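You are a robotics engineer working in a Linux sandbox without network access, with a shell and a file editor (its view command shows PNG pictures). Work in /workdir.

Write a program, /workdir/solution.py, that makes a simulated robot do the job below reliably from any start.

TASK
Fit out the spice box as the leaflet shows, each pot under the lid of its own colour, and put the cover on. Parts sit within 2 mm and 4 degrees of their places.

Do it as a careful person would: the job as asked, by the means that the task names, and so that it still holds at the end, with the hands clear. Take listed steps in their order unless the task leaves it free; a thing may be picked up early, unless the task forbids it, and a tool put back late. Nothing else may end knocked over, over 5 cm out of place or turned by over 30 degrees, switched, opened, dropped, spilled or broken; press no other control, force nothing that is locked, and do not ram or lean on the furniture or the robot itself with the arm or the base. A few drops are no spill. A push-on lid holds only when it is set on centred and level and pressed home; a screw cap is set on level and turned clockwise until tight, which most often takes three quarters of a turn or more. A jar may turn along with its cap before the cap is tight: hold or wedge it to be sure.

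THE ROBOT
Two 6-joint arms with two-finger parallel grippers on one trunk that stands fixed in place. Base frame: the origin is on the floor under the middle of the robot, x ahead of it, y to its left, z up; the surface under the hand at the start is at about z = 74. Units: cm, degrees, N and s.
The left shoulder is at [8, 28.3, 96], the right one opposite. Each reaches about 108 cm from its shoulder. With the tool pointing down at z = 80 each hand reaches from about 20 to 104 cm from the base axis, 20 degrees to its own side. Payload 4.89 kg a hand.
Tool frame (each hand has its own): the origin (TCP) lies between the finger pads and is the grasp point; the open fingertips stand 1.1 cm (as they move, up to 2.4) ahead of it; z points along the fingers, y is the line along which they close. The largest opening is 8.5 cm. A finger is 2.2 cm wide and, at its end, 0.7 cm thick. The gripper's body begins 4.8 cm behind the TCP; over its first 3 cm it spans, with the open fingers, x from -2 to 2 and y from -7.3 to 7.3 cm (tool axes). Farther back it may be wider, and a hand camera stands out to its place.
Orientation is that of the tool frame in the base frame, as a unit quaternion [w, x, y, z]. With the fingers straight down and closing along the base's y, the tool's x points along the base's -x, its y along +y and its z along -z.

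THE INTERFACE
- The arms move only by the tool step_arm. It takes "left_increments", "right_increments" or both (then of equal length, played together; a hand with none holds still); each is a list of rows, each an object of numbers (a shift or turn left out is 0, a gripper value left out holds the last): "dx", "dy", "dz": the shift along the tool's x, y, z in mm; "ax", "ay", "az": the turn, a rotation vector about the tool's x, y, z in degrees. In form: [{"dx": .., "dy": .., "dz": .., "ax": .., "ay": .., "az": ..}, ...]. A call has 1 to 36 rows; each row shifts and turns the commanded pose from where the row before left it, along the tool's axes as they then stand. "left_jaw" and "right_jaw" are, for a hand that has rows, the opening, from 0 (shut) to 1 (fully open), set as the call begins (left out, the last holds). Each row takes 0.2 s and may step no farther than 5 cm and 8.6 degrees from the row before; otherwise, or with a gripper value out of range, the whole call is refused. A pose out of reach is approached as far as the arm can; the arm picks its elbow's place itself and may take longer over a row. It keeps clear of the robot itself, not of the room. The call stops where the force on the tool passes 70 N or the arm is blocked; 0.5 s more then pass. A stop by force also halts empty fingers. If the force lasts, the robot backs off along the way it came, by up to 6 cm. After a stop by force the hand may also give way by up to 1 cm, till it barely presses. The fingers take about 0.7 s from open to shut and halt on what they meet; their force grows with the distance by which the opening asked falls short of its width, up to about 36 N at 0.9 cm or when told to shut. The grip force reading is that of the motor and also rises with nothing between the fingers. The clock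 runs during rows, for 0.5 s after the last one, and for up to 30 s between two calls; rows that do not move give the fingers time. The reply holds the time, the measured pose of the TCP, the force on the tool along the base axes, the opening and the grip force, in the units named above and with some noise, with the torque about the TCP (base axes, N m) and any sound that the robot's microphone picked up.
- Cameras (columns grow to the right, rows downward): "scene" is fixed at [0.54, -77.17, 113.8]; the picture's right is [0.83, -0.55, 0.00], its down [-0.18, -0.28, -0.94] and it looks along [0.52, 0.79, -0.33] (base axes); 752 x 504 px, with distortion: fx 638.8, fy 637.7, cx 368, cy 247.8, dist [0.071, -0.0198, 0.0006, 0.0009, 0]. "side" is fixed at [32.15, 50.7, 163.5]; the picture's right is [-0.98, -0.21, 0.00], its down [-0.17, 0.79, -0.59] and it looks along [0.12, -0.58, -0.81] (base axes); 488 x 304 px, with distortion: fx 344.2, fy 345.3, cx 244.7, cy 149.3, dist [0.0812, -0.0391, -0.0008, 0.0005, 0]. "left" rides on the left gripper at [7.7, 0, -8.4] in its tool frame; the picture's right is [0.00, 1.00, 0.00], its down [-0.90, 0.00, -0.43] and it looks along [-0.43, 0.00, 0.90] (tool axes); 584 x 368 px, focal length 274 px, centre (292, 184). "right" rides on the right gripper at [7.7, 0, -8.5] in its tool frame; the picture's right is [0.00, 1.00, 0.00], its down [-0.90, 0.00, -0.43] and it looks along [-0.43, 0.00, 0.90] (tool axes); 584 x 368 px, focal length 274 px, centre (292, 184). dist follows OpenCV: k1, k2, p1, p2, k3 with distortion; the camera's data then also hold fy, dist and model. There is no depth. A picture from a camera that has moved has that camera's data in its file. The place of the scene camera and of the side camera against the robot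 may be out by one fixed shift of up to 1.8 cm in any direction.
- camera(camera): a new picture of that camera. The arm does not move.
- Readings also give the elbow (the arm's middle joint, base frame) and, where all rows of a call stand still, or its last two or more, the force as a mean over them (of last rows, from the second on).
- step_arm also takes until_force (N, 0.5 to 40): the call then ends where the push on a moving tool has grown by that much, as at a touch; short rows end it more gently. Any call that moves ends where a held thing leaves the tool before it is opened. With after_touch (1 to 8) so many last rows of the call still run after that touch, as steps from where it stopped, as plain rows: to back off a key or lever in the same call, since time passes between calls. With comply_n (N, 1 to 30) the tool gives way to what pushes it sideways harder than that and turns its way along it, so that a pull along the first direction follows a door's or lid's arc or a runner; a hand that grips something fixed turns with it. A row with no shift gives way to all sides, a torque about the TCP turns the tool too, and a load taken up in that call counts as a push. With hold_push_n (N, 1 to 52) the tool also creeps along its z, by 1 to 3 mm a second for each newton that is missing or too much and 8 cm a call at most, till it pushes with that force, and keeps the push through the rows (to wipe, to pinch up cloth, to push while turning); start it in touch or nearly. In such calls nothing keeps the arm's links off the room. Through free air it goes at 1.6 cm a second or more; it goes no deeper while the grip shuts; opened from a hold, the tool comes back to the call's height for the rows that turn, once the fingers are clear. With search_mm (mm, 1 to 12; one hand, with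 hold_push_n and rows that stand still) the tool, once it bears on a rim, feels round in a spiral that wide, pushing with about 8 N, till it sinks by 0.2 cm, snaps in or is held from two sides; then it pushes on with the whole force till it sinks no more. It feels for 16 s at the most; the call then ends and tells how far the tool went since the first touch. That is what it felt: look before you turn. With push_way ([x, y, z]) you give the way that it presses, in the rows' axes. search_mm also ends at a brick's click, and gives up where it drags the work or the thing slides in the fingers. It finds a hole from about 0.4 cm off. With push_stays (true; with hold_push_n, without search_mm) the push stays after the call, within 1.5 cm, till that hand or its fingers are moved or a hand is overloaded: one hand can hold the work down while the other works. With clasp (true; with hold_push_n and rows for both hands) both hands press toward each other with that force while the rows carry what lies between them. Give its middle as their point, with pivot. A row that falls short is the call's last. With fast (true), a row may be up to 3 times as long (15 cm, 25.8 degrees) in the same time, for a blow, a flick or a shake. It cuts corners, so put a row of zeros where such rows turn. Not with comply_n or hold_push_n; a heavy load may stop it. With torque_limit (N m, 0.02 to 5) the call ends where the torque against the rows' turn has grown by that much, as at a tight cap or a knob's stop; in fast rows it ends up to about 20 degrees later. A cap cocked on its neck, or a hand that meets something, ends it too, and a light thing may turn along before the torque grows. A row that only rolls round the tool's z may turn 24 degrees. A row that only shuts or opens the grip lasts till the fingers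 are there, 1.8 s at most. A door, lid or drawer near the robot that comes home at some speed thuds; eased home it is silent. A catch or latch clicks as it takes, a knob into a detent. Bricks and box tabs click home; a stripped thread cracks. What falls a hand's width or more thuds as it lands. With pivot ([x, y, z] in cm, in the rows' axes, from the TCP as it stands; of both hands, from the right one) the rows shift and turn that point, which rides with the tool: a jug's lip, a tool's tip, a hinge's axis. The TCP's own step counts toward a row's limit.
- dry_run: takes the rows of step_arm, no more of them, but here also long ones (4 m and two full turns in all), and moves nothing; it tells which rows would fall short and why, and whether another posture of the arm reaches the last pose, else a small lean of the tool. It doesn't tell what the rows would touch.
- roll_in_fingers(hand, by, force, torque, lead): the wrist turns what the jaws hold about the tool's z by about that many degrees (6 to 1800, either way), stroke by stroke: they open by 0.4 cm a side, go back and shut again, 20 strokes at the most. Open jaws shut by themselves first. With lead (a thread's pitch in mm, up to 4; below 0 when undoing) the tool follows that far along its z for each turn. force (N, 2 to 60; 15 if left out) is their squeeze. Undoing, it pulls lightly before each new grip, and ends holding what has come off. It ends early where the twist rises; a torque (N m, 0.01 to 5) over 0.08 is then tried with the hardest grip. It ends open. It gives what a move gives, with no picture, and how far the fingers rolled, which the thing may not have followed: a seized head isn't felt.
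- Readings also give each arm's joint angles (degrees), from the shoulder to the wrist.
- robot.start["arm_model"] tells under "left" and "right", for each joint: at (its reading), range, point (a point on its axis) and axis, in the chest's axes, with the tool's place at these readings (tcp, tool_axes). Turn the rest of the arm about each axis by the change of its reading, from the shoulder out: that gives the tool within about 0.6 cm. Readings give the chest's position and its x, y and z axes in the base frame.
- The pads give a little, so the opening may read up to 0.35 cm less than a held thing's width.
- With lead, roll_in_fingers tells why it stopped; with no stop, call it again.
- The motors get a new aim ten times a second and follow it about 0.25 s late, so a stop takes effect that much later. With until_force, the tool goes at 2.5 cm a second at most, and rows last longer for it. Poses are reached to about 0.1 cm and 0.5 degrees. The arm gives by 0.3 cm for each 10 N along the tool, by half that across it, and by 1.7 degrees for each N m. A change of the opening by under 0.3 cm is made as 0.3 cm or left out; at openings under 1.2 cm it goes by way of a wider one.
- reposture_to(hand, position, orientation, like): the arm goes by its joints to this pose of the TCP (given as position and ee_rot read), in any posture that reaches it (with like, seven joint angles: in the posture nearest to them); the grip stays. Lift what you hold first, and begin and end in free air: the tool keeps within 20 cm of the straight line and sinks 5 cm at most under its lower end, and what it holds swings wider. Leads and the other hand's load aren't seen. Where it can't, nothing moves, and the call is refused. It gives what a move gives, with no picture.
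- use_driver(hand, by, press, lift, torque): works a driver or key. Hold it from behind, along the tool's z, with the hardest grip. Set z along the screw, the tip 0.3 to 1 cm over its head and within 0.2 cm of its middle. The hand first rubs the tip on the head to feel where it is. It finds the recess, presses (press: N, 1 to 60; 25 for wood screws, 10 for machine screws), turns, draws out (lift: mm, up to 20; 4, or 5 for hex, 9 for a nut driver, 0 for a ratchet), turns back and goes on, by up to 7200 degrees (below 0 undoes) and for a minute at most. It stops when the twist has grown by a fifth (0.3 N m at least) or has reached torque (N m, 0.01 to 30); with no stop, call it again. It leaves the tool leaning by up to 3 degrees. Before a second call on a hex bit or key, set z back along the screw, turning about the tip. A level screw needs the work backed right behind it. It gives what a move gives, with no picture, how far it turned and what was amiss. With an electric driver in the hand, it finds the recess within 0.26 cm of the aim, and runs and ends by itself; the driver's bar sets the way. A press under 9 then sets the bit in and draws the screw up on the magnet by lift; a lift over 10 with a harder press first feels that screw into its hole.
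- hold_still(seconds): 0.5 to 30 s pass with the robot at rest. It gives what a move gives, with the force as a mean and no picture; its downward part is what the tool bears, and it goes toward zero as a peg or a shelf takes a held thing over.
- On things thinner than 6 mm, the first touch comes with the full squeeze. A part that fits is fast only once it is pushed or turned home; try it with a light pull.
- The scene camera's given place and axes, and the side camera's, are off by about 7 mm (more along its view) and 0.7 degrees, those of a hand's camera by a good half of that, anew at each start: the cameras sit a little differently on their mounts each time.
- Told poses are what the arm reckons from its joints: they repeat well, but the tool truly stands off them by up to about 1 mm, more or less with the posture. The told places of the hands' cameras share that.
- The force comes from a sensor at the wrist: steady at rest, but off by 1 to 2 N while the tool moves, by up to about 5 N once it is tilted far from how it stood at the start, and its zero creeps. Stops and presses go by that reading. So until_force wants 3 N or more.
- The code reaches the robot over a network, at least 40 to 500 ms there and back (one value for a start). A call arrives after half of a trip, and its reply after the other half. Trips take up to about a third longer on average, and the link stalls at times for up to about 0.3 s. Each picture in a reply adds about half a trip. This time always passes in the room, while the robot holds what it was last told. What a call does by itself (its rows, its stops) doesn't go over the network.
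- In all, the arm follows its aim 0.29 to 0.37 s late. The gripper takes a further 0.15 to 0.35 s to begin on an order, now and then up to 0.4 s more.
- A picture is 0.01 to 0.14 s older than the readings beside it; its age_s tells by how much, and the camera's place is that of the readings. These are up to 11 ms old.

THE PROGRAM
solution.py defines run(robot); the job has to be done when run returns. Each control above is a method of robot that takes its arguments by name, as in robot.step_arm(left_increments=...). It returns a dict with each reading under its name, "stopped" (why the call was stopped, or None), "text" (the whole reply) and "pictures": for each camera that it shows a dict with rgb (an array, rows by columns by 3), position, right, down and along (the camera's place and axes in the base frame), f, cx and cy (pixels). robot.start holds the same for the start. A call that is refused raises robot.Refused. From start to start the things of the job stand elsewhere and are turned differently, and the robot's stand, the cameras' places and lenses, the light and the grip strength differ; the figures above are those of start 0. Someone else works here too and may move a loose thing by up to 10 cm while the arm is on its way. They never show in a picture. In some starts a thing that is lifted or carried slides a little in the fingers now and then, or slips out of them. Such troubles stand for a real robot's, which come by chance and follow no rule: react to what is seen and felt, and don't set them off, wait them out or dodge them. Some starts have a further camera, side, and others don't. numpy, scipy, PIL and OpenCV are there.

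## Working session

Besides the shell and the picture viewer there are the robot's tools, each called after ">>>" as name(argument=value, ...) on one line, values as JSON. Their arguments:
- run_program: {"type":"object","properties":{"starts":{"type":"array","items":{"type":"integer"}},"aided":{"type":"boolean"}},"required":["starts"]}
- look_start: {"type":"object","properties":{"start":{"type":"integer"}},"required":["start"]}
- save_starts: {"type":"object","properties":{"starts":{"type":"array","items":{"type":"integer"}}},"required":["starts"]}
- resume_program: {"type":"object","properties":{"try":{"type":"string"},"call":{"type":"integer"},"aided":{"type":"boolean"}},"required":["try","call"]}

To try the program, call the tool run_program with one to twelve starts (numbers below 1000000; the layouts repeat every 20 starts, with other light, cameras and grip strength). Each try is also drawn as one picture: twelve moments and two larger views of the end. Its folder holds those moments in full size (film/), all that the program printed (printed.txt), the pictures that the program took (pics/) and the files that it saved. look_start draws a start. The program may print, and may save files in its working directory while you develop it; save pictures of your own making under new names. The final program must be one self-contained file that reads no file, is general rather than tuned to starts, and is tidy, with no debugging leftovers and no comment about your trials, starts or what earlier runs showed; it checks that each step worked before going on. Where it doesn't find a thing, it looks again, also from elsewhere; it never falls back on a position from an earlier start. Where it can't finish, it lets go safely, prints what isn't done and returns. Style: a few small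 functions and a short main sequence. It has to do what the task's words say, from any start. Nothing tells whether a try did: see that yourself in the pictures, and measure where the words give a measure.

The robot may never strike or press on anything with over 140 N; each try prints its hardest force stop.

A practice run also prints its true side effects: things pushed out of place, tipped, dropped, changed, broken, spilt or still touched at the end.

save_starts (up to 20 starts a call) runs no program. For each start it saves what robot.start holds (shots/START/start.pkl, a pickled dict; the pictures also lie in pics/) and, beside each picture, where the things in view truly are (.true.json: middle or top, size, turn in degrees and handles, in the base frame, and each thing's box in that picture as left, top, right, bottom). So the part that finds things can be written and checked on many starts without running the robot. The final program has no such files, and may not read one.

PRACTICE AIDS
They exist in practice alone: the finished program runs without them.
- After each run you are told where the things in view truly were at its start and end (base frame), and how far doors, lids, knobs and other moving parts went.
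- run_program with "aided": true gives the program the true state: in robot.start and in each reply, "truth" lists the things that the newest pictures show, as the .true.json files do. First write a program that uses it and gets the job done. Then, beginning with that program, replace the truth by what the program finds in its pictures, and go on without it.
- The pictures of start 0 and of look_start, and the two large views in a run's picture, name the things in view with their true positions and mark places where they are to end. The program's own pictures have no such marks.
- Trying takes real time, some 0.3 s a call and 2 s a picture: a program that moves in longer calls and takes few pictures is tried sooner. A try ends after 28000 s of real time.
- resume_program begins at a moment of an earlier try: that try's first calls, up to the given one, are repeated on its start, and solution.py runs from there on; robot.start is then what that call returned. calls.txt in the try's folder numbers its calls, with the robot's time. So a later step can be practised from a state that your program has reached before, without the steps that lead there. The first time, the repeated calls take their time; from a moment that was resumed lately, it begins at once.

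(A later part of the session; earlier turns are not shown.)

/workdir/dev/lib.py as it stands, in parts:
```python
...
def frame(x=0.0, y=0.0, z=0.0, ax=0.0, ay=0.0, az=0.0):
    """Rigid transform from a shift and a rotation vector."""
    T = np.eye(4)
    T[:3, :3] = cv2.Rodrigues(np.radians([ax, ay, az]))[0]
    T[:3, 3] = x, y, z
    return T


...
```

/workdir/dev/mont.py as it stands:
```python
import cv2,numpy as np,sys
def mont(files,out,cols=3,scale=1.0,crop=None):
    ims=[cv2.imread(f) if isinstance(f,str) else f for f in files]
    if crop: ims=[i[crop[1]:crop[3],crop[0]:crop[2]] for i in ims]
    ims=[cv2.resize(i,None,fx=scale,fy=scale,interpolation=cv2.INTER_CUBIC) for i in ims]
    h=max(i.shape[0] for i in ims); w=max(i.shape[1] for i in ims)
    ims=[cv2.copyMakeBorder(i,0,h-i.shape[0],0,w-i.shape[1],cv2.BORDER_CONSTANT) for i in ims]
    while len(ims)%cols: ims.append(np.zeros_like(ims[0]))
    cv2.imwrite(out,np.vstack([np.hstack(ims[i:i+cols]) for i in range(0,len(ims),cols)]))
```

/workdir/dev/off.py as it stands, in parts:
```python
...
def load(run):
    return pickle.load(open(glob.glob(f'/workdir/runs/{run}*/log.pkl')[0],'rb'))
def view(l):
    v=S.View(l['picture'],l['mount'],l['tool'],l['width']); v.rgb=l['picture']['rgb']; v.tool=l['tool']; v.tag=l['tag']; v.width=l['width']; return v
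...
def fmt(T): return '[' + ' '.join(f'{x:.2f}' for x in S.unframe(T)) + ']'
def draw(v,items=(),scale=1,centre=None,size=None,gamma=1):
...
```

```bash
cd /workdir/dev && grep -v unreachable ../runs/013_start28/notes.txt | cut -c1-190 | awk 'NR>40' | grep -v "found lid" | head -170
```

```text
 258.6 p044   down (0, 0) [0.01 -0.05 0.09 -0.01 0.24 -0.18] stopped in row 19 (left hand): the force on the tool changed by as muc
 262.8 p044 STEP plate None
 270.7 p046  inspect [48.51 0.07 76.55 -0.07 -0.44 -0.55] 0.73 moved [0.05 -0.05 0.03 -0.16 -0.26 -0.00]
 270.7 p046  sits [ 0.04 -0.05] -0.00 0.07
 270.7 p046 STEP pot red
 283.8 p048  inspect [28.88 -18.67 78.83 0.26 171.52 4.43] 0.59 moved [-0.01 -0.18 0.12 -3.56 -2.33 0.38]
 283.8 p048  way 3.04 3.04 [30.25 -18.19 77.54 -9.23 54.47 17.73]
 288.0 p049  pre [-0.05 0.03 0.00 -0.01 0.03 0.04] 0.53
 294.3 p049  grip 4.35 31.50 [-3.8, -4.3, 4.4]
 295.9 p049 MISHAP the pot has to be stood up first
 295.9 p049  way 0.11 0.11 [35.59 -18.43 78.28 -27.41 -27.41 -86.94]
 355.1 p061  found pot [31.05 16.16 74.84 -0.05 -0.26 -0.27] 0.89 [-0.12  0.27] 
 355.1 p061  found pot [61.54 4.67 74.87 0.47 0.85 2.24] 0.74 [ 0.03 -0.09] 
 355.1 p061  found pot [35.85 -21.59 77.17 -71.90 69.23 70.58] 0.57 [ 0.52 -0.2 ] TIPPED
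 355.1 p061  found cover [58.93 -21.50 74.93 0.12 -0.61 -18.19] 0.56 [0. 0.] 
 355.1 p061  found pot [44.91 -18.28 78.85 -0.40 179.02 -4.60] 0.50 [-0.07 -0.05] TIPPED
 355.1 p061 STEP pot red
 397.0 p063  inspect [35.80 -21.61 77.09 -68.89 67.44 70.34] 0.72 moved [0.08 0.05 -0.02 1.58 -2.87 -0.63]
 397.0 p063  way 0.52 0.52 [35.76 -18.93 78.40 -19.43 -19.71 -87.63]
 403.2 p064  pre [-0.11 -0.01 -0.01 0.04 -0.37 0.01] 0.29
 403.2 p064 MISHAP the pot has been moved
 452.4 p076  found pot [30.95 16.19 74.83 0.53 0.57 -0.09] 0.76 [-0.09  0.25] 
 452.4 p076  found pot [35.85 -21.56 77.12 -70.87 68.46 70.19] 0.66 [ 0.51 -0.17] TIPPED
 452.4 p076  found pot [61.50 4.67 74.97 -0.12 0.75 -0.02] 0.61 [ 0.02 -0.08] 
 452.4 p076  found cover [58.89 -21.38 74.79 0.67 0.48 -18.03] 0.59 [0. 0.] 
 452.4 p076  found pot [44.88 -18.17 79.14 -0.13 -179.84 1.14] 0.51 [-0.06 -0.09] TIPPED
 452.4 p076 STEP pot red
 493.7 p078  inspect [35.79 -21.65 77.09 -69.36 68.30 69.66] 0.67 moved [0.03 0.06 -0.08 1.20 -0.91 -0.11]
 493.7 p078  way 0.52 0.52 [35.77 -18.97 78.36 -19.50 -19.67 -87.95]
 500.8 p079  pre [-0.11 0.00 -0.01 -0.00 -0.55 0.01] 0.27
 500.8 p079 MISHAP the pot has been moved
 549.8 p091  found pot [30.95 16.22 74.81 0.98 0.69 -0.28] 0.79 [-0.07  0.21] 
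 549.8 p091  found pot [61.46 4.73 74.98 0.23 0.95 0.36] 0.67 [ 0.02 -0.07] 
 549.8 p091  found pot [35.83 -21.60 77.21 -71.93 69.73 69.14] 0.62 [ 0.51 -0.2 ] TIPPED
 549.8 p091  found cover [58.78 -21.42 74.82 0.22 1.01 -17.78] 0.57 [0. 0.] 
 549.8 p091  found pot [44.89 -18.23 75.05 0.81 -0.83 -0.58] 0.53 [-0.14 -0.21] 
 549.8 p091 STEP pot red
 590.9 p093  inspect [35.80 -21.60 77.07 -68.73 67.41 70.17] 0.70 moved [0.15 0.04 0.00 0.83 -3.58 -0.12]
 590.9 p093  way 0.52 0.52 [35.77 -18.92 78.37 -19.47 -19.69 -87.82]
 596.7 p094  pre [-0.13 0.02 -0.01 0.02 -0.38 0.01] 0.27
 596.7 p094 MISHAP the pot has been moved
 646.4 p106  found pot [31.01 16.15 74.83 0.12 0.05 -0.05] 0.79 [-0.1   0.28] 
 646.4 p106  found pot [61.46 4.65 74.92 0.10 0.98 -0.07] 0.67 [ 0.03 -0.08] 
 646.4 p106  found pot [44.91 -18.25 75.02 0.44 0.02 0.17] 0.59 [-0.12 -0.19] 
 646.4 p106  found pot [35.87 -21.55 77.15 -71.46 68.04 71.47] 0.59 [ 0.55 -0.21] TIPPED
 646.4 p106  found cover [58.96 -21.48 74.93 0.20 -0.51 -18.17] 0.55 [0. 0.] 
 646.4 p106 STEP pot red
 688.3 p108  inspect [35.81 -21.59 77.06 -68.50 67.75 70.75] 0.74 moved [0.09 0.06 -0.04 2.16 -1.84 -0.03]
 688.3 p108  way 0.52 0.52 [35.78 -18.91 78.38 -19.44 -19.70 -87.69]
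 694.6 p109  pre [-0.12 0.01 -0.01 -0.03 -0.36 0.07] 0.28
 694.6 p109 MISHAP the pot has been moved
 743.4 p121  found pot [30.94 16.22 74.85 0.71 0.91 -0.06] 0.79 [-0.05  0.26] 
 743.4 p121  found pot [35.86 -21.60 77.18 -71.89 69.28 69.92] 0.66 [ 0.57 -0.2 ] TIPPED
 743.4 p121  found pot [61.45 4.71 75.01 0.29 0.86 0.14] 0.62 [ 0.02 -0.08] 
 743.4 p121  found cover [58.86 -21.35 74.83 0.78 0.74 -17.93] 0.59 [0. 0.] 
 743.4 p121  found pot [44.80 -18.23 75.01 0.50 0.88 0.65] 0.52 [-0.14 -0.2 ] 
 743.4 p121 STEP pot red
 784.7 p123  inspect [35.80 -21.63 77.08 -69.65 68.51 69.72] 0.62 moved [0.10 0.07 -0.03 1.32 -1.79 -0.13]
 784.7 p123  way 0.52 0.52 [35.76 -18.95 78.34 -19.46 -19.69 -87.79]
 791.8 p124  pre [-0.09 0.01 0.00 -0.03 0.21 0.05] 0.33
 791.8 p124 MISHAP the pot has been moved
 840.8 p136  found pot [30.95 16.20 74.83 0.67 0.56 -0.23] 0.78 [-0.05  0.17] 
 840.8 p136  found pot [61.49 4.76 74.95 0.53 1.04 0.42] 0.64 [ 0.02 -0.08] 
 840.8 p136  found pot [35.84 -21.62 77.15 -72.43 70.15 69.00] 0.57 [ 0.51 -0.18] TIPPED
 840.8 p136  found cover [58.84 -21.43 74.78 0.25 0.94 -17.88] 0.57 [0. 0.] 
 840.8 p136  found pot [44.81 -18.15 79.24 -0.05 177.84 -0.48] 0.55 [-0.08 -0.1 ] TIPPED
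 840.8 p136 STEP pot red
 882.0 p138  inspect [35.78 -21.62 77.08 -68.64 67.78 69.98] 0.72 moved [0.07 0.05 0.00 1.21 -3.97 -0.07]
 882.0 p138  way 0.52 0.52 [35.77 -18.94 78.38 -19.53 -19.65 -88.08]
 887.8 p139  pre [-0.10 0.01 -0.01 -0.11 -0.43 0.08] 0.29
 887.8 p139 MISHAP the pot has been moved
 937.3 p151  found pot [31.00 16.17 74.83 0.12 -0.05 -0.37] 0.81 [-0.11  0.28] 
 937.3 p151  found pot [61.54 4.62 74.85 0.19 0.86 -0.08] 0.71 [ 0.03 -0.08] 
 937.3 p151  found cover [58.93 -21.48 74.94 0.11 -0.52 -18.16] 0.56 [0. 0.] 
 937.3 p151  found pot [44.99 -18.25 75.00 0.45 -1.34 0.03] 0.54 [-0.14 -0.19] 
 937.3 p151  found pot [35.86 -21.60 77.18 -72.39 69.35 70.41] 0.54 [ 0.54 -0.19] TIPPED
 937.3 p151 STEP pot red
 979.2 p153  inspect [35.80 -21.61 77.07 -68.56 67.84 70.80] 0.72 moved [0.11 0.06 0.00 1.75 -3.34 0.10]
 979.2 p153  way 0.52 0.52 [35.77 -18.92 78.38 -19.43 -19.71 -87.65]
 985.5 p154  pre [-0.11 -0.00 -0.00 -0.04 -0.40 0.05] 0.29
 985.5 p154 MISHAP the pot has been moved
1012.2 p160 LAG [0.52 -0.13 -0.16 0.11 -0.46 0.46]
1020.5 p161 LAG [0.48 -0.20 -0.16 0.23 -0.46 0.57]
1025.8 p162 LAG [0.48 -0.21 -0.16 0.23 -0.46 0.57]
1031.4 p163 LAG [0.47 -0.19 -0.16 0.23 -0.46 0.57]
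1036.7 p164 LAG [0.47 -0.20 -0.16 0.23 -0.46 0.57]
1042.7 p165 LAG [0.47 -0.19 -0.16 0.23 -0.46 0.57]
1050.4 p166  found pot [30.94 16.19 74.83 0.61 1.08 0.15] 0.80 [-0.07  0.29] 
1050.4 p166  found pot [35.82 -21.59 77.18 -71.60 68.77 69.75] 0.64 [ 0.57 -0.19] TIPPED
1050.4 p166  found pot [61.55 4.66 74.94 0.01 0.28 0.21] 0.61 [ 0.02 -0.08] 
1050.4 p166  found cover [58.87 -21.38 74.81 0.62 0.49 -17.90] 0.57 [0. 0.] 
1050.4 p166  found pot [44.75 -18.25 75.03 0.31 1.35 0.20] 0.51 [-0.15 -0.18] 
1050.4 p166 STEP pot red
1091.7 p168  inspect [35.78 -21.64 77.08 -69.76 68.26 69.39] 0.64 moved [0.10 0.05 -0.05 1.24 -1.35 -0.14]
1091.7 p168  way 0.52 0.52 [35.75 -18.96 78.34 -19.48 -19.68 -87.87]
1098.8 p169  pre [-0.09 0.01 0.00 -0.06 0.22 0.05] 0.35
1104.9 p169  grip 4.40 40.00 [-0.7, -1.4, 1.6]
1106.8 p169 MISHAP the pot has to be stood up first
1106.8 p169  way 0.00 0.00 [35.58 -19.01 77.48 50.43 50.43 -79.38]
1145.8 p175 LAG [0.50 0.42 0.10 -0.37 -0.43 0.99]
1150.8 p176 LAG [0.56 0.15 -0.03 -0.37 -0.43 0.99]
1168.2 p181  found pot [30.89 16.18 74.83 0.50 1.66 -0.15] 0.79 [-0.02  0.18] 
1168.2 p181  found pot [61.47 4.73 74.97 0.34 0.90 0.18] 0.66 [ 0.02 -0.06] 
1168.2 p181  found cover [58.81 -21.42 74.78 0.23 0.81 -18.01] 0.60 [0. 0.] 
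1168.2 p181  found pot [35.60 -17.62 75.10 -0.21 -0.66 0.33] 0.57 [ 0.43 -0.13] 
1168.2 p181  found pot [44.91 -18.21 75.04 1.06 -0.91 -0.49] 0.51 [-0.17 -0.24] 
1168.2 p181 STEP pot red
1207.9 p183  inspect [35.47 -17.68 75.01 0.12 0.25 0.81] 0.82 moved [-0.14 -0.06 -0.08 0.33 0.90 0.47]
1207.9 p183  way 0.00 0.00 [35.49 -17.69 80.00 0.12 0.25 0.00]
1211.5 p184  pre [0.01 -0.01 -0.01 -0.02 0.19 0.01] 0.72
1217.4 p184  grip 4.29 24.20 [0.0, 0.4, 0.5]
1222.8 p185  hold [-0.04 0.15 -0.03 0.24 -0.25 -2.78] 0.75 4.29
1222.8 p185  base [-0.12 0.09 -0.00 -0.00 0.00 -0.04] 1.00
1229.7 p185   centred 2 [-0.05  0.  ]
1232.7 p185   down (0, 0) [0.01 0.00 1.23 -0.11 -0.18 0.08] stopped in row 11 (right hand): the force on the tool changed by as mu
1234.8 p186  hold [-0.01 0.01 0.01 0.04 0.13 0.39] 0.72 4.29
1234.8 p186  base [0.04 0.01 -0.00 -0.00 0.00 0.01] 1.00
1240.5 p186   centred 1 [-0.    0.04]
1245.7 p186   down (0, 0) [-0.00 -0.02 0.02 0.10 0.22 0.08] stopped in row 22 (right hand): the force on the tool changed by as mu
1249.7 p186 STEP pot red
1259.0 p188  inspect [51.58 3.25 75.38 -0.03 -0.28 47.16] 0.80 moved [0.06 -0.03 -0.05 -0.17 -0.06 -0.04]
1259.0 p188  sits [0.05 0.03] -0.05 -0.04
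1259.0 p188 STEP pot green
1268.9 p190  inspect [44.81 -18.23 75.03 0.22 0.24 -0.28] 0.85 moved [-0.11 -0.02 -0.01 -0.84 1.14 0.21]
1268.9 p190  way 0.00 0.00 [44.83 -18.25 80.02 0.22 0.24 0.00]
1272.4 p191  pre [0.04 0.01 -0.01 -0.09 0.25 -0.02] 0.76
1278.5 p191  grip 4.32 23.30 [0.5, -0.3, 0.5]
1283.0 p192  hold [0.02 -0.02 0.06 0.02 0.16 0.03] 0.62 4.29
1283.0 p192  base [0.14 -0.04 -0.00 0.00 0.00 0.08] 0.95
1287.7 p192   centred 0 [ 0.03 -0.05]
1292.8 p192   down (0, 0) [-0.06 0.03 -0.02 0.02 -0.02 -0.10] stopped in row 22 (right hand): the force on the tool changed by as mu
1297.0 p192 STEP pot green
1304.0 p194  inspect [51.59 -2.96 75.40 -0.38 -0.18 -46.07] 0.80 moved [-0.03 0.04 -0.02 -0.44 -0.35 -0.16]
1304.0 p194  sits [0.01 0.09] -0.04 0.01
1304.0 p194 STEP pot blue
1317.2 p196  inspect [31.03 16.06 74.85 0.02 0.22 -0.25] 0.90 moved [0.14 -0.12 0.03 -0.47 -1.45 -0.10]
1317.2 p196  way 0.00 0.00 [31.05 16.06 79.85 0.03 0.22 0.00]
1320.7 p197  pre [0.01 -0.00 0.01 0.01 0.01 0.03] 0.73
1327.5 p197  grip 4.40 24.70 [-1.0, -0.1, 1.0]
1329.7 p197 LAG [0.44 0.54 -0.01 0.31 -0.47 1.12]
1334.1 p198  hold [-0.01 0.34 -0.05 -0.04 0.09 -3.17] 0.88 4.35
1334.1 p198  base [-0.00 -0.06 0.00 0.00 0.00 0.21] 1.00
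1334.1 p198 LAG [0.44 0.51 -0.02 0.27 -0.29 0.97]
1338.5 p198 LAG [0.44 0.49 -0.04 0.27 -0.29 0.97]
1342.3 p198 LAG [0.41 0.46 0.01 0.27 -0.29 0.97]
1345.1 p198 LAG [0.39 0.48 0.01 0.27 -0.29 0.97]
1347.9 p198 LAG [0.42 0.54 0.01 0.27 -0.29 0.97]
1350.7 p198 LAG [0.40 0.47 0.03 0.27 -0.29 0.97]
1353.5 p198   centred 3 [ 0.1  -0.04]
1356.3 p198   down (0, 0) [-0.04 -0.05 1.22 -0.28 -0.26 -0.98] stopped in row 10 (left hand): the force on the tool changed by as muc
1358.3 p199  hold [-0.02 0.05 -0.05 -0.04 -0.78 0.01] 0.81 4.32
1358.3 p199  base [-0.01 0.00 -0.00 0.00 0.00 0.03] 1.00
1367.4 p199   centred 3 [ 0.06 -0.04]
1372.3 p199   down (0, 0) [-0.08 -0.05 0.13 -0.19 -0.33 0.23] stopped in row 21 (left hand): the force on the tool changed by as muc
1376.5 p199 STEP pot blue
1385.8 p201  inspect [45.33 -2.99 75.26 0.59 0.34 48.45] 0.70 moved [0.02 0.02 0.01 0.73 0.26 -0.20]
1385.8 p201  sits [0.05 0.01] -0.02 0.04
1385.8 p201 STEP pot white
1395.8 p203  inspect [61.61 4.78 74.86 0.22 0.51 -0.18] 0.83 moved [0.14 0.05 -0.10 -0.11 -0.40 -0.37]
1395.8 p203  way 0.00 0.00 [61.66 4.76 79.86 0.23 0.51 0.00]
1399.3 p204  pre [0.01 0.01 0.01 -0.09 -0.02 0.03] 0.79
1405.4 p204  grip 4.32 23.70 [-0.1, 0.3, 1.7]
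1410.1 p205  hold [0.08 0.04 -0.04 0.07 -0.66 -8.05] 0.62 4.32
1410.1 p205  base [0.04 0.01 -0.00 -0.00 0.00 -0.18] 1.00
1418.0 p205   centred 3 [-0.03  0.05]
1423.1 p205   down (0, 0) [-0.00 0.04 0.07 -0.30 0.29 -0.41] stopped in row 22 (left hand): the force on the tool changed by as muc
1427.2 p205 STEP pot white
1434.3 p207  inspect [45.40 3.27 75.29 0.55 1.05 -36.85] 0.78 moved [-0.05 0.05 0.03 -0.01 1.24 0.40]
1434.3 p207  sits [0.06 0.02] -0.02 0.08
1434.3 p207 STEP lid red
```

View /workdir/runs/013_start28/film.png

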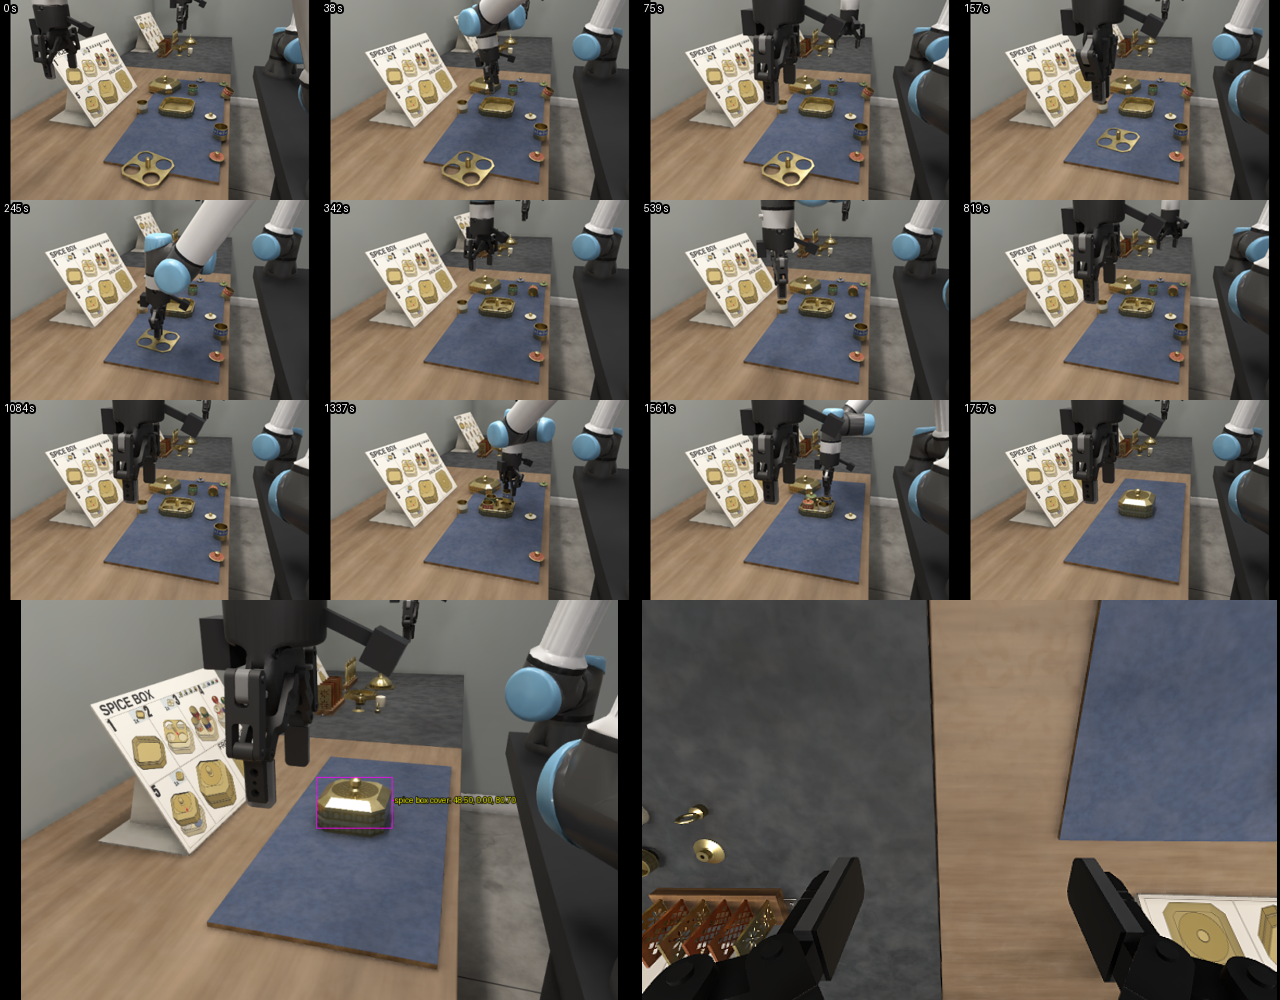

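```bash
cd /workdir/dev && grep -v unreachable ../runs/013_start28/notes.txt | cut -c1-190 | awk 'NR<=40'; echo ...; grep -v unreachable ../runs/013_start28/notes.txt | cut -c1-190 | awk '/STEP lid red/{f=1} f' | head -90
```

```text
   4.7 p000 overview [48.69 0.44 75.21 0.04 0.00 -0.09] 1.00
  24.1 p006 calibrated [48.46 0.07 74.97 0.15 -0.09 -0.74] 0.88 [-0.20 -0.24 -0.21 -0.05 -0.29 0.51]
  32.2 p007 overview [48.94 0.06 75.03 -0.05 -0.01 -0.09] 1.00
  51.5 p013 calibrated [48.47 0.07 74.81 0.10 -0.18 -0.42] 0.88 [-0.25 -0.33 -0.04 0.19 0.35 0.36]
  97.0 p025  found plate [49.39 36.53 74.91 0.02 -0.12 -17.73] 0.85 [0. 0.] 
  97.0 p025  found lid [31.56 27.65 74.77 -0.57 -1.54 0.00] 0.83 [ 0.42 -0.25] 
  97.0 p025  found pot [30.96 16.19 74.84 0.39 0.65 -0.08] 0.78 [-0.08  0.27] 
  97.0 p025  found lid [35.05 3.50 74.70 1.13 -4.52 0.00] 0.69 [ 0.02 -0.11] 
  97.0 p025  found pot [61.52 4.69 74.96 0.03 0.44 -0.14] 0.62 [ 0.02 -0.07] 
  97.0 p025  found lid [31.29 -33.07 74.79 -0.60 -0.25 -0.00] 0.59 [-0.16 -0.36] 
  97.0 p025  found cover [58.89 -21.40 74.76 0.45 0.38 -17.97] 0.58 [0. 0.] 
  97.0 p025  found lid [43.15 -36.59 74.87 -2.04 -0.82 0.00] 0.57 [-0.05  0.18] 
  97.0 p025  found pot [28.85 -18.69 78.38 0.25 171.74 -0.37] 0.54 [ 0.08 -0.24] TIPPED
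  97.0 p025  found pot [44.77 -18.24 74.97 0.67 1.36 0.35] 0.52 [-0.16 -0.19] 
  97.0 p025 STEP plate None
 134.4 p027  inspect [49.27 36.59 74.88 0.06 -0.15 -17.77] 1.00 moved [-0.14 0.02 -0.03 0.04 -0.02 -0.05]
 134.4 p027  way 0.00 0.00 [49.26 36.59 78.58 0.03 -0.16 -0.00]
 138.8 p028  pre [-0.03 -0.00 0.02 -0.01 0.03 -0.01] 0.99
 144.9 p028  grip 1.41 26.00 [-0.4, -0.3, 1.3]
 147.2 p028 SHORT left [51.81 1.13 86.66 -27.10 177.49 -0.25] [50.73 15.87 86.70 -16.17 178.93 -0.18] ['chest axes: [[1.0, 0.0001, 0.0], [-0.0001, 1.0, -0.0001], [0.0, 0.0001, 1.0]]', 'stopp
 149.6 p028 STOPPED stopped in row 9 (left hand): the held thing left the tool; the commanded pose is now the measured one 0.77 [50.73 15.87 86.70 -16.17 178.93 -0.18]
 149.6 p028 MISHAP the left hand was held up: stopped in row 9 (left hand): the held thing left the tool; the commanded pose is now the measured one
 197.5 p040  found plate [50.18 22.63 74.87 0.41 -0.46 -10.59] 0.82 [0. 0.] 
 197.5 p040  found lid [35.01 3.49 74.71 1.06 -1.81 0.00] 0.78 [ 0.02 -0.11] 
 197.5 p040  found pot [30.92 16.20 74.82 0.69 1.34 -0.46] 0.75 [-0.04  0.2 ] 
 197.5 p040  found lid [31.53 27.65 74.73 -1.17 -0.06 0.00] 0.73 [ 0.43 -0.23] 
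 197.5 p040  found pot [61.50 4.75 75.00 0.43 0.64 0.35] 0.64 [ 0.01 -0.06] 
 197.5 p040  found lid [43.20 -36.57 74.85 -0.75 -3.17 0.00] 0.57 [-0.04  0.19] 
 197.5 p040  found lid [31.47 -33.00 74.91 1.13 -6.70 -0.00] 0.56 [-0.15 -0.33] 
 197.5 p040  found cover [58.77 -21.44 74.83 0.23 1.11 -17.82] 0.56 [0. 0.] 
 197.5 p040  found pot [44.92 -18.20 75.03 1.28 -0.80 -0.70] 0.50 [-0.2  -0.22] 
 197.5 p040  found pot [28.85 -18.49 78.94 -0.00 173.90 -0.95] 0.49 [ 0.21 -0.23] TIPPED
 197.5 p040 STEP plate None
 234.9 p042  inspect [50.16 22.69 74.88 -0.04 -0.16 -10.54] 1.00 moved [-0.03 0.06 0.02 -0.47 0.26 0.04]
 234.9 p042  way 0.00 0.00 [50.15 22.70 78.58 -0.05 -0.16 0.00]
 238.4 p043  pre [-0.03 0.01 0.01 0.07 -0.02 0.04] 1.00
 244.5 p043  grip 1.36 25.30 [-0.5, 0.4, 1.0]
 249.5 p044  hold [-0.04 0.04 0.01 -0.17 -0.23 0.09] 0.82 1.36
 249.5 p044  base [0.00 0.05 -0.00 -0.00 -0.00 -0.13] 1.00
 254.0 p044   centred 0 [-0.01  0.05]
...
1434.3 p207 STEP lid red
1444.2 p209  inspect [31.45 27.59 74.78 0.16 0.90 0.01] 0.86 moved [-0.11 -0.09 -0.02 -0.54 1.89 -0.00]
1444.2 p209  way 0.00 0.00 [31.50 27.58 78.43 0.16 0.90 0.00]
1447.7 p210  pre [0.01 0.01 -0.00 -0.03 -0.14 -0.00] 0.91
1453.6 p210  grip 1.41 23.70 [0.0, 0.5, 1.2]
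1459.4 p211  hold [-0.00 0.04 -0.03 0.01 -1.35 -0.00] 0.72 1.41
1459.4 p211  base [-0.09 0.08 -0.00 0.00 -0.00 0.15] 1.00
1468.0 p211   centred 3 [-0.05  0.02]
1471.4 p211   down (0, 0) [0.00 -0.01 -0.03 0.15 -0.29 0.11] stopped in row 14 (left hand): the force on the tool changed by as muc
1475.4 p211 STEP lid red
1482.8 p213  inspect [51.51 3.20 78.76 0.43 -0.12 -0.68] 0.80 moved [0.00 -0.02 -0.09 0.33 0.07 -0.00]
1482.8 p213  sits [ 0.   -0.03] -0.11 -0.08
1482.8 p213 STEP lid green
1495.6 p215  inspect [31.43 -33.15 74.97 -0.54 0.19 -0.03] 0.76 moved [0.00 -0.16 -0.01 -0.89 5.39 -0.00]
1495.6 p215  way 0.00 0.00 [31.45 -33.11 78.62 -0.54 0.19 -0.00]
1499.0 p216  pre [-0.02 0.02 -0.01 0.05 0.04 0.00] 0.86
1505.0 p216  grip 1.41 23.60 [0.0, -0.2, 0.4]
1511.3 p217  hold [-0.00 0.13 -0.05 -0.00 -0.12 0.15] 0.80 1.41
1511.3 p217  base [-0.01 0.05 -0.00 0.00 0.00 -0.17] 0.96
1515.6 p217   centred 0 [-0.04  0.01]
1518.9 p217   down (0, 0) [0.08 0.02 0.03 0.05 -0.03 0.06] stopped in row 13 (right hand): the force on the tool changed by as mu
1522.6 p217 STEP lid green
1530.2 p219  inspect [51.63 -2.98 78.95 -0.94 0.64 -1.15] 0.72 moved [0.07 -0.01 -0.04 -1.10 0.72 -0.00]
1530.2 p219  sits [0.08 0.01] -0.09 0.01
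1530.2 p219 STEP lid blue
1539.8 p221  inspect [43.33 -36.53 74.95 0.57 0.10 0.01] 0.91 moved [0.15 0.04 0.07 2.01 1.87 -0.00]
1539.8 p221  way 0.00 0.00 [43.34 -36.56 78.60 0.57 0.10 0.00]
1543.3 p222  pre [-0.01 0.00 -0.01 -0.00 0.18 0.00] 0.99
1549.2 p222  grip 1.36 23.80 [-0.1, 0.1, 0.2]
1555.0 p223  hold [-0.00 0.11 -0.02 0.00 0.70 -0.20] 0.77 1.36
1555.0 p223  base [-0.02 -0.10 -0.00 -0.00 -0.00 0.15] 1.00
1561.4 p223   centred 2 [0.03 0.03]
1564.8 p223   down (0, 0) [-0.03 0.01 -0.01 0.07 0.04 0.14] stopped in row 13 (right hand): the force on the tool changed by as mu
1568.7 p223 STEP lid blue
1576.2 p225  inspect [45.37 -2.92 78.96 1.26 0.68 -0.50] 0.75 moved [0.02 0.07 -0.02 1.10 0.77 0.00]
1576.2 p225  sits [0.04 0.05] -0.08 0.03
1576.2 p225 STEP lid white
1589.7 p227  inspect [35.03 3.48 74.75 0.39 2.38 0.01] 0.94 moved [0.02 -0.02 0.03 0.08 4.38 0.00]
1589.7 p227  way 0.00 0.00 [35.18 3.45 78.40 0.38 2.38 0.01]
1593.3 p228  pre [-0.01 -0.01 -0.01 -0.09 0.05 -0.00] 0.92
1599.4 p228  grip 1.41 20.00 [-0.3, 0.6, 1.9]
1604.0 p229  hold [0.00 0.14 0.00 -0.02 -0.03 0.05] 0.56 1.41
1604.0 p229  base [0.03 -0.07 -0.00 0.00 0.00 -0.16] 1.00
1608.2 p229   centred 0 [-0.01 -0.01]
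1612.1 p229   down (0, 0) [0.10 -0.01 -0.08 -0.23 0.07 0.27] stopped in row 16 (left hand): the force on the tool changed by as muc
1616.0 p229 STEP lid white
1623.5 p231  inspect [45.43 3.20 78.78 0.44 -0.86 -0.64] 0.72 moved [0.09 0.00 -0.05 0.34 -0.67 -0.00]
1623.5 p231  sits [ 0.08 -0.  ] -0.08 -0.03
1623.5 p231 STEP cover None
1636.3 p233  inspect [58.84 -21.23 74.91 0.14 0.20 -18.28] 0.92 moved [-0.03 0.19 0.13 0.01 -0.61 -0.27]
1636.3 p233  way 0.00 0.00 [58.86 -21.25 82.29 0.17 0.18 0.00]
1639.6 p234  pre [-0.00 0.02 0.01 0.00 -0.03 0.05] 0.95
1645.5 p234  grip 2.21 23.30 [0.5, 0.1, 0.4]
1645.5 p234 SHORT right [58.85 -21.33 90.35 0.18 179.89 0.00] [58.79 -21.37 90.32 0.18 179.66 0.00] ['chest axes: [[1.0, 0.0, 0.0001], [0.0, 1.0, 0.0], [-0.0001, 0.0, 1.0]]', 'stopped in row
1647.4 p234 STOPPED stopped in row 7 (right hand): the held thing left the tool; the commanded pose is now the measured one 1.73 [58.79 -21.37 90.32 0.18 179.66 0.00]
1647.4 p234 MISHAP the right hand was held up: stopped in row 7 (right hand): the held thing left the tool; the commanded pose is now the measured one
1695.6 p246  found cover [58.86 -21.48 74.93 0.23 -0.43 -18.07] 0.56 [0. 0.] 
1695.6 p246 STEP cover None
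1717.0 p248  inspect [58.78 -21.27 74.90 0.00 -0.02 -18.16] 0.89 moved [-0.15 0.17 -0.03 -0.28 0.37 -0.09]
1717.0 p248  way 0.00 0.00 [58.78 -21.27 82.28 0.00 -0.02 -0.00]
1720.7 p249  pre [-0.02 0.01 0.00 0.05 0.19 0.01] 0.95
1726.8 p249  grip 2.21 23.40 [-0.4, 0.3, 1.4]
1731.7 p250  hold [-0.04 0.02 0.01 -0.07 -0.15 -0.09] 0.94 2.21
1731.7 p250  base [-0.05 0.06 0.00 0.00 0.00 0.01] 1.00
1737.3 p250   centred 1 [0.03 0.05]
1741.0 p250   down (0, 0) [0.03 -0.01 -0.06 0.13 0.06 -0.23] stopped in row 15 (right hand): the force on the tool changed by as mu
1744.8 p250 STEP cover None
1752.2 p252  inspect [48.43 0.11 77.21 0.07 0.06 -0.91] 0.90 moved [-0.00 -0.02 -0.09 -0.09 0.15 -0.21]
1752.2 p252  sits [ 0.01 -0.02] -0.11 -0.06
```

```bash
cd /workdir/dev && cut -c1-170 ../runs/013_start22/notes.txt | grep -v "STEP\|centred\| way "
```

```text
   3.7 p000 overview [53.68 4.90 76.05 0.07 -0.03 0.22] 1.00
  24.4 p006 calibrated [53.63 5.10 74.94 -0.01 -0.14 0.18] 0.85 [0.27 -0.29 0.70 0.04 -0.27 -0.02]
  33.0 p007 overview [53.81 4.79 74.73 0.00 -0.01 0.35] 1.00
  53.5 p013 calibrated [53.61 5.06 74.94 -0.09 -0.19 0.14] 0.87 [0.34 0.12 -0.58 0.22 -0.13 0.20]
 101.6 p025  found plate [63.50 35.79 74.97 -0.11 0.19 -39.94] 0.94 [0. 0.] 
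 101.6 p025  found pot [42.44 14.79 74.97 0.18 -0.07 0.00] 0.90 [-0.01  0.21] 
 101.6 p025  found pot [38.67 -4.34 74.96 -0.10 0.20 0.14] 0.87 [ 0.53 -0.29] 
 101.6 p025  found cover [65.24 -28.13 74.77 3.49 4.02 -0.01] 0.82 [0. 0.] 
 101.6 p025  found pot [67.71 1.65 74.92 -0.06 26.14 -2.50] 0.78 [-0.08 -0.51] 
 101.6 p025  found pot [59.64 -11.18 74.99 -0.12 0.87 0.08] 0.77 [ 0.03 -0.09] 
 101.6 p025  found lid [50.94 -21.11 74.89 -0.13 0.73 -0.00] 0.77 [-0.12 -0.39] 
 101.6 p025  found lid [59.04 22.28 74.87 0.49 -0.12 0.00] 0.77 [ 0.57 -0.33] 
 101.6 p025  found lid [50.29 34.53 74.89 -0.39 1.95 0.00] 0.69 [ 0.13 -0.18] 
 101.6 p025  found lid [43.25 -32.58 74.66 20.99 0.28 -0.00] 0.67 [-0.01  0.12] 
 139.7 p027  inspect [63.53 35.77 75.02 0.05 0.12 -39.85] 1.00 moved [0.04 0.00 0.05 0.17 -0.01 0.09]
 144.4 p028  pre [-0.00 -0.02 0.00 -0.13 -0.03 -0.03] 0.99
 150.8 p028  grip 1.39 18.90 [0.4, 0.0, 0.5]
 156.4 p029  hold [-0.02 -0.05 -0.02 -0.08 -1.43 -0.13] 0.62 1.39
 156.4 p029  base [0.03 0.03 -0.00 0.00 0.00 -0.03] 1.00
 165.8 p029   down (0, 0) [-0.05 -0.02 0.11 -0.04 0.03 0.11] stopped in row 19 (left hand): the force on the tool changed by as muc
 177.8 p031  inspect [53.60 5.05 76.69 0.07 -0.20 -0.08] 0.75 moved [-0.04 -0.05 0.05 0.16 -0.01 -0.19]
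 177.8 p031  sits [-0.04 -0.05] 0.03 0.07
 191.5 p033  inspect [38.70 -4.32 74.99 -0.13 0.24 -0.04] 0.85 moved [0.03 0.02 0.03 -0.03 0.04 -0.18]
 196.4 p034  pre [-0.04 0.00 -0.01 -0.01 0.23 -0.00] 0.79
 202.8 p034  grip 4.35 22.50 [0.0, 0.0, 0.1]
 208.3 p035  hold [-0.01 -0.05 -0.08 0.05 -0.27 0.09] 0.75 4.35
 208.3 p035  base [0.00 -0.04 -0.00 -0.00 0.00 0.10] 1.00
 215.9 p035   down (0, 0) [0.01 -0.03 1.49 -0.08 -0.08 -0.26] stopped in row 9 (right hand): the force on the tool changed by as muc
 218.1 p036  hold [-0.01 -0.01 0.01 0.05 -0.02 -0.02] 0.70 4.35
 218.1 p036  base [0.01 0.01 -0.00 -0.00 0.00 0.00] 0.97
 229.6 p036   down (0, 0) [-0.01 -0.01 0.03 0.17 0.02 0.25] stopped in row 22 (right hand): the force on the tool changed by as mu
 242.4 p038  inspect [56.82 8.20 75.37 -0.23 -0.65 45.55] 0.75 moved [0.08 -0.06 -0.03 -0.35 -0.40 0.26]
 242.4 p038  sits [0.05 0.01] -0.05 -0.01
 252.7 p040  inspect [67.65 1.71 74.96 -0.27 25.29 -1.99] 0.86 moved [-0.07 0.06 0.02 -0.29 -0.86 0.45]
 257.6 p041  pre [0.03 -0.01 -0.01 -0.20 0.07 0.03] 0.88
 264.2 p041  grip 4.40 22.90 [0.0, 0.4, 0.6]
 269.3 p042  hold [0.01 0.16 0.07 -0.02 0.04 -0.36] 0.93 4.40
 269.3 p042  base [-0.10 0.02 -0.00 0.00 0.00 -0.19] 0.68
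 280.9 p042   down (0, 0) [0.06 0.04 -0.06 -0.09 0.02 -0.09] stopped in row 24 (right hand): the force on the tool changed by as mu
 292.1 p044  inspect [56.64 2.02 75.37 -0.32 -0.42 -45.75] 0.74 moved [-0.01 0.01 -0.03 -0.22 -0.40 0.34]
 292.1 p044  sits [-0.01  0.05] -0.05 -0.01
 306.0 p046  inspect [42.37 14.76 75.02 -0.17 0.40 -0.27] 0.89 moved [-0.07 -0.02 0.05 -0.36 0.47 -0.27]
 310.8 p047  pre [0.02 -0.01 -0.01 0.02 0.21 0.04] 0.73
 317.2 p047  grip 4.35 22.80 [-0.3, -0.4, 0.6]
 322.1 p048  hold [0.00 0.03 -0.07 0.05 -4.43 0.21] 0.71 4.35
 322.1 p048  base [-0.00 0.00 0.00 0.00 0.00 0.11] 1.00
 332.8 p048   down (0, 0) [0.03 -0.04 0.12 0.10 -0.13 -0.15] stopped in row 19 (left hand): the force on the tool changed by as muc
 345.8 p050  inspect [50.53 1.94 75.43 -0.45 1.10 45.20] 0.72 moved [-0.05 -0.01 0.05 0.21 1.23 0.30]
 345.8 p050  sits [0.05 0.01] 0.00 0.10
 359.7 p052  inspect [59.70 -11.19 75.00 0.10 0.32 0.21] 0.83 moved [0.06 -0.01 0.01 0.22 -0.55 0.13]
 364.6 p053  pre [-0.02 0.01 -0.01 -0.06 0.13 -0.10] 0.84
 371.1 p053  grip 4.32 22.70 [-0.1, 0.1, 0.8]
 376.0 p054  hold [0.01 0.21 0.01 -0.08 0.15 -0.12] 0.49 4.32
 376.0 p054  base [0.11 0.02 0.00 -0.00 0.00 0.05] 1.00
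 390.8 p054   down (0, 0) [0.08 0.02 -0.01 0.07 -0.13 0.44] stopped in row 21 (right hand): the force on the tool changed by as mu
 401.7 p056  inspect [50.49 8.22 75.36 -0.09 -0.47 -44.58] 0.71 moved [-0.05 -0.02 -0.02 0.00 -0.35 0.28]
 401.7 p056  sits [-0.07  0.03] -0.04 -0.01
 415.9 p058  inspect [59.02 22.26 74.95 -0.40 0.81 0.00] 0.86 moved [-0.03 -0.02 0.08 -0.89 0.94 0.00]
 420.8 p059  pre [0.01 0.00 -0.00 -0.05 -0.04 0.00] 0.88
 427.2 p059  grip 1.36 18.20 [-0.3, 0.0, 0.2]
 431.9 p060  hold [-0.00 0.26 -0.07 -0.04 -0.90 0.27] 0.66 1.36
 431.9 p060  base [0.03 -0.01 -0.00 0.00 -0.00 -0.08] 0.78
 444.3 p060   down (0, 0) [-0.02 -0.05 0.04 -0.08 0.06 0.44] stopped in row 12 (left hand): the force on the tool changed by as muc
 455.4 p062  inspect [56.77 8.13 79.00 0.42 -1.95 -0.70] 0.68 moved [0.02 -0.07 0.02 0.52 -1.75 0.00]
 455.4 p062  sits [-0.01 -0.08] -0.05 0.09
 468.3 p064  inspect [50.92 -21.07 74.85 1.57 0.32 -0.01] 0.86 moved [-0.02 0.04 -0.04 1.70 -0.41 -0.00]
 473.1 p065  pre [0.01 0.01 0.00 -0.09 -0.06 0.00] 0.88
 479.4 p065  grip 1.36 17.80 [-0.3, 0.4, 0.5]
 484.7 p066  hold [0.00 0.08 -0.01 -0.00 -0.93 -0.41] 0.53 1.36
 484.7 p066  base [-0.07 -0.03 -0.00 0.00 0.00 -0.11] 0.86
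 497.4 p066   down (0, 0) [0.03 0.02 -0.14 -0.11 0.39 0.07] stopped in row 13 (right hand): the force on the tool changed by as mu
 508.4 p068  inspect [56.67 2.07 78.90 0.24 1.44 0.21] 0.77 moved [-0.00 0.08 -0.08 0.25 1.58 0.00]
 508.4 p068  sits [0.02 0.08] -0.14 -0.02
 518.4 p070  inspect [43.21 -32.57 74.62 20.68 0.94 0.12] 0.82 moved [-0.04 -0.01 -0.03 -0.31 0.66 -0.00]
 523.4 p071  pre [-0.01 0.03 0.01 0.08 -0.18 -0.00] 0.99
 529.7 p071  grip 1.39 18.80 [-1.3, -0.2, -0.5]
 536.0 p072  hold [-0.00 0.04 -0.02 -0.01 -0.43 -0.02] 0.83 1.39
 536.0 p072  base [0.02 0.04 -0.00 -0.00 -0.00 0.30] 1.00
 545.2 p072   down (0, 0) [0.02 0.03 -0.09 -0.08 -0.22 -0.34] stopped in row 13 (right hand): the force on the tool changed by as mu
 556.2 p074  inspect [50.52 2.01 78.92 0.70 -0.27 0.32] 0.73 moved [0.01 0.01 -0.04 0.71 -0.13 0.00]
 556.2 p074  sits [ 0.01 -0.  ] -0.07 -0.02
 569.0 p076  inspect [50.29 34.54 74.94 -0.82 2.07 0.01] 0.81 moved [0.01 0.00 0.05 -0.44 0.12 0.00]
 573.8 p077  pre [-0.01 -0.01 -0.01 0.04 0.15 0.00] 0.76
 580.5 p077  grip 1.39 19.00 [-0.6, 0.0, 0.9]
 586.0 p078  hold [-0.00 0.05 -0.00 -0.00 0.09 0.04] 0.75 1.39
 586.0 p078  base [-0.02 -0.03 -0.00 -0.00 -0.00 0.05] 1.00
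 597.2 p078   down (0, 0) [0.03 -0.01 -0.01 0.00 -0.03 0.16] stopped in row 12 (left hand): the force on the tool changed by as muc
 608.3 p080  inspect [50.59 8.15 79.03 -0.16 -2.40 -0.30] 0.73 moved [0.06 -0.00 0.07 -0.06 -2.21 0.00]
 608.3 p080  sits [ 0.03 -0.  ] -0.01 0.16
 621.2 p082  inspect [65.25 -28.21 74.68 3.39 3.90 0.04] 0.89 moved [0.02 -0.09 -0.09 -0.11 -0.12 0.05]
 625.8 p083  pre [-0.02 0.02 0.01 0.13 -0.06 0.01] 0.88
 632.2 p083  grip 2.16 18.50 [-0.3, -0.1, 0.1]
 638.4 p084  hold [0.00 0.17 0.01 0.07 0.15 -0.01] 0.94 2.16
 638.4 p084  base [0.02 -0.03 -0.00 -0.00 -0.00 -0.16] 1.00
 651.6 p084   down (0, 0) [0.03 -0.01 -0.07 0.14 0.22 -0.03] stopped in row 15 (right hand): the force on the tool changed by as mu
 662.6 p086  inspect [53.68 5.09 77.15 0.10 -0.23 0.40] 0.91 moved [0.07 0.00 -0.12 0.11 -0.09 0.21]
 662.6 p086  sits [ 0.06 -0.  ] -0.14 -0.10
```

```bash
cd /workdir/dev && cat lidset.py | head -60; cat > u1.py <<'E'
from off import *
L=load('013_start28')
for i,l in enumerate(L):
    if l.get('side')=='left' and 'survey' in l['tag'] and abs(l['tool'][1,3]-10)<2 and l['tool'][0,3]<40: print(i,l['t'],fmt(l['tool']@S.DOWN))
for i,l in enumerate(L):
    if l.get('side')=='right' and 'survey' in l['tag'] and abs(l['tool'][1,3]+10)<2 and l['tool'][0,3]<40: print(i,l['t'],fmt(l['tool']@S.DOWN))
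ims=[]
T=S.frame(35.79,-21.65,77.09,-69.36,68.30,69.66)
for i in (62,63,64):
    v=view(L[i]); ims.append(draw(v,[(S.POT,T)],3,T[:3,3]+T[:3,2]*2,170))
T=S.frame(30.51,-18.78,75.01,-0.29,-26.97,-0.11)
for i in (14,17,18,19,47,48):
    v=view(L[i]); ims.append(draw(v,[(S.POT,T)],3,T[:3,3]+T[:3,2]*2,170))
cv2.imwrite('/tmp/a.png',np.vstack([np.hstack(ims[k:k+3]) for k in (0,3,6)]))
E
python3 u1.py
```

```text
from off import *
import re
def events(run):
    out=[];step=None
    for line in open(glob.glob(f'/workdir/runs/{run}*/notes.txt')[0]):
        w=line.split()
        if len(w)<3 or not re.match(r'p-?\d+',w[1]): continue
        p=int(w[1][1:])
        if w[2]=='STEP': step=(w[3],w[4])
        vec=[np.array(list(map(float,m.split()))) for m in re.findall(r'\[([-\d. e]+)\]',line)]
        out.append((p,step,w[2],vec,line.strip()))
    return out
20 81.3 [35.30 10.10 96.46 -0.23 -0.23 -0.23]
35 181.9 [35.37 10.07 96.52 0.12 0.00 24.96]
56 339.6 [35.35 10.06 96.42 0.12 -0.12 -25.07]
71 436.8 [35.28 10.11 96.47 0.23 -0.23 0.00]
86 534.1 [35.26 10.13 96.46 0.12 -0.35 24.82]
101 630.8 [35.29 10.12 96.43 0.23 -0.46 -25.07]
116 727.8 [35.20 10.11 96.51 0.00 -0.46 -0.23]
131 825.3 [35.20 10.12 96.53 0.23 -0.35 24.49]
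146 921.8 [35.17 10.16 96.47 0.46 -0.35 -25.54]
161 1020.5 [35.12 10.16 96.56 0.23 -0.46 -0.34]
176 1150.8 [34.87 10.25 96.41 0.35 -0.35 24.01]
241 1680.1 [35.50 10.04 96.53 0.00 0.00 -25.18]
14 59.3 [35.40 -9.94 96.53 0.00 -0.11 0.11]
29 160.1 [35.34 -10.05 96.45 -0.35 0.00 25.07]
50 317.0 [35.29 -9.94 96.53 -0.12 -0.12 -24.96]
65 414.7 [35.28 -9.92 96.58 -0.11 -0.23 0.11]
80 512.4 [35.30 -9.94 96.58 -0.23 0.00 24.82]
95 608.2 [35.24 -10.00 96.55 -0.12 0.00 -25.18]
110 705.8 [35.27 -10.03 96.59 0.00 -0.11 0.00]
125 803.4 [35.26 -10.02 96.57 -0.23 -0.12 24.71]
140 899.1 [35.21 -9.98 96.59 0.00 -0.35 -25.29]
155 996.8 [35.26 -10.04 96.62 0.00 0.00 -0.34]
170 1127.2 [35.29 -9.91 96.55 0.23 -0.12 25.07]
235 1657.5 [35.42 -9.96 96.50 -0.12 0.00 -24.96]
```

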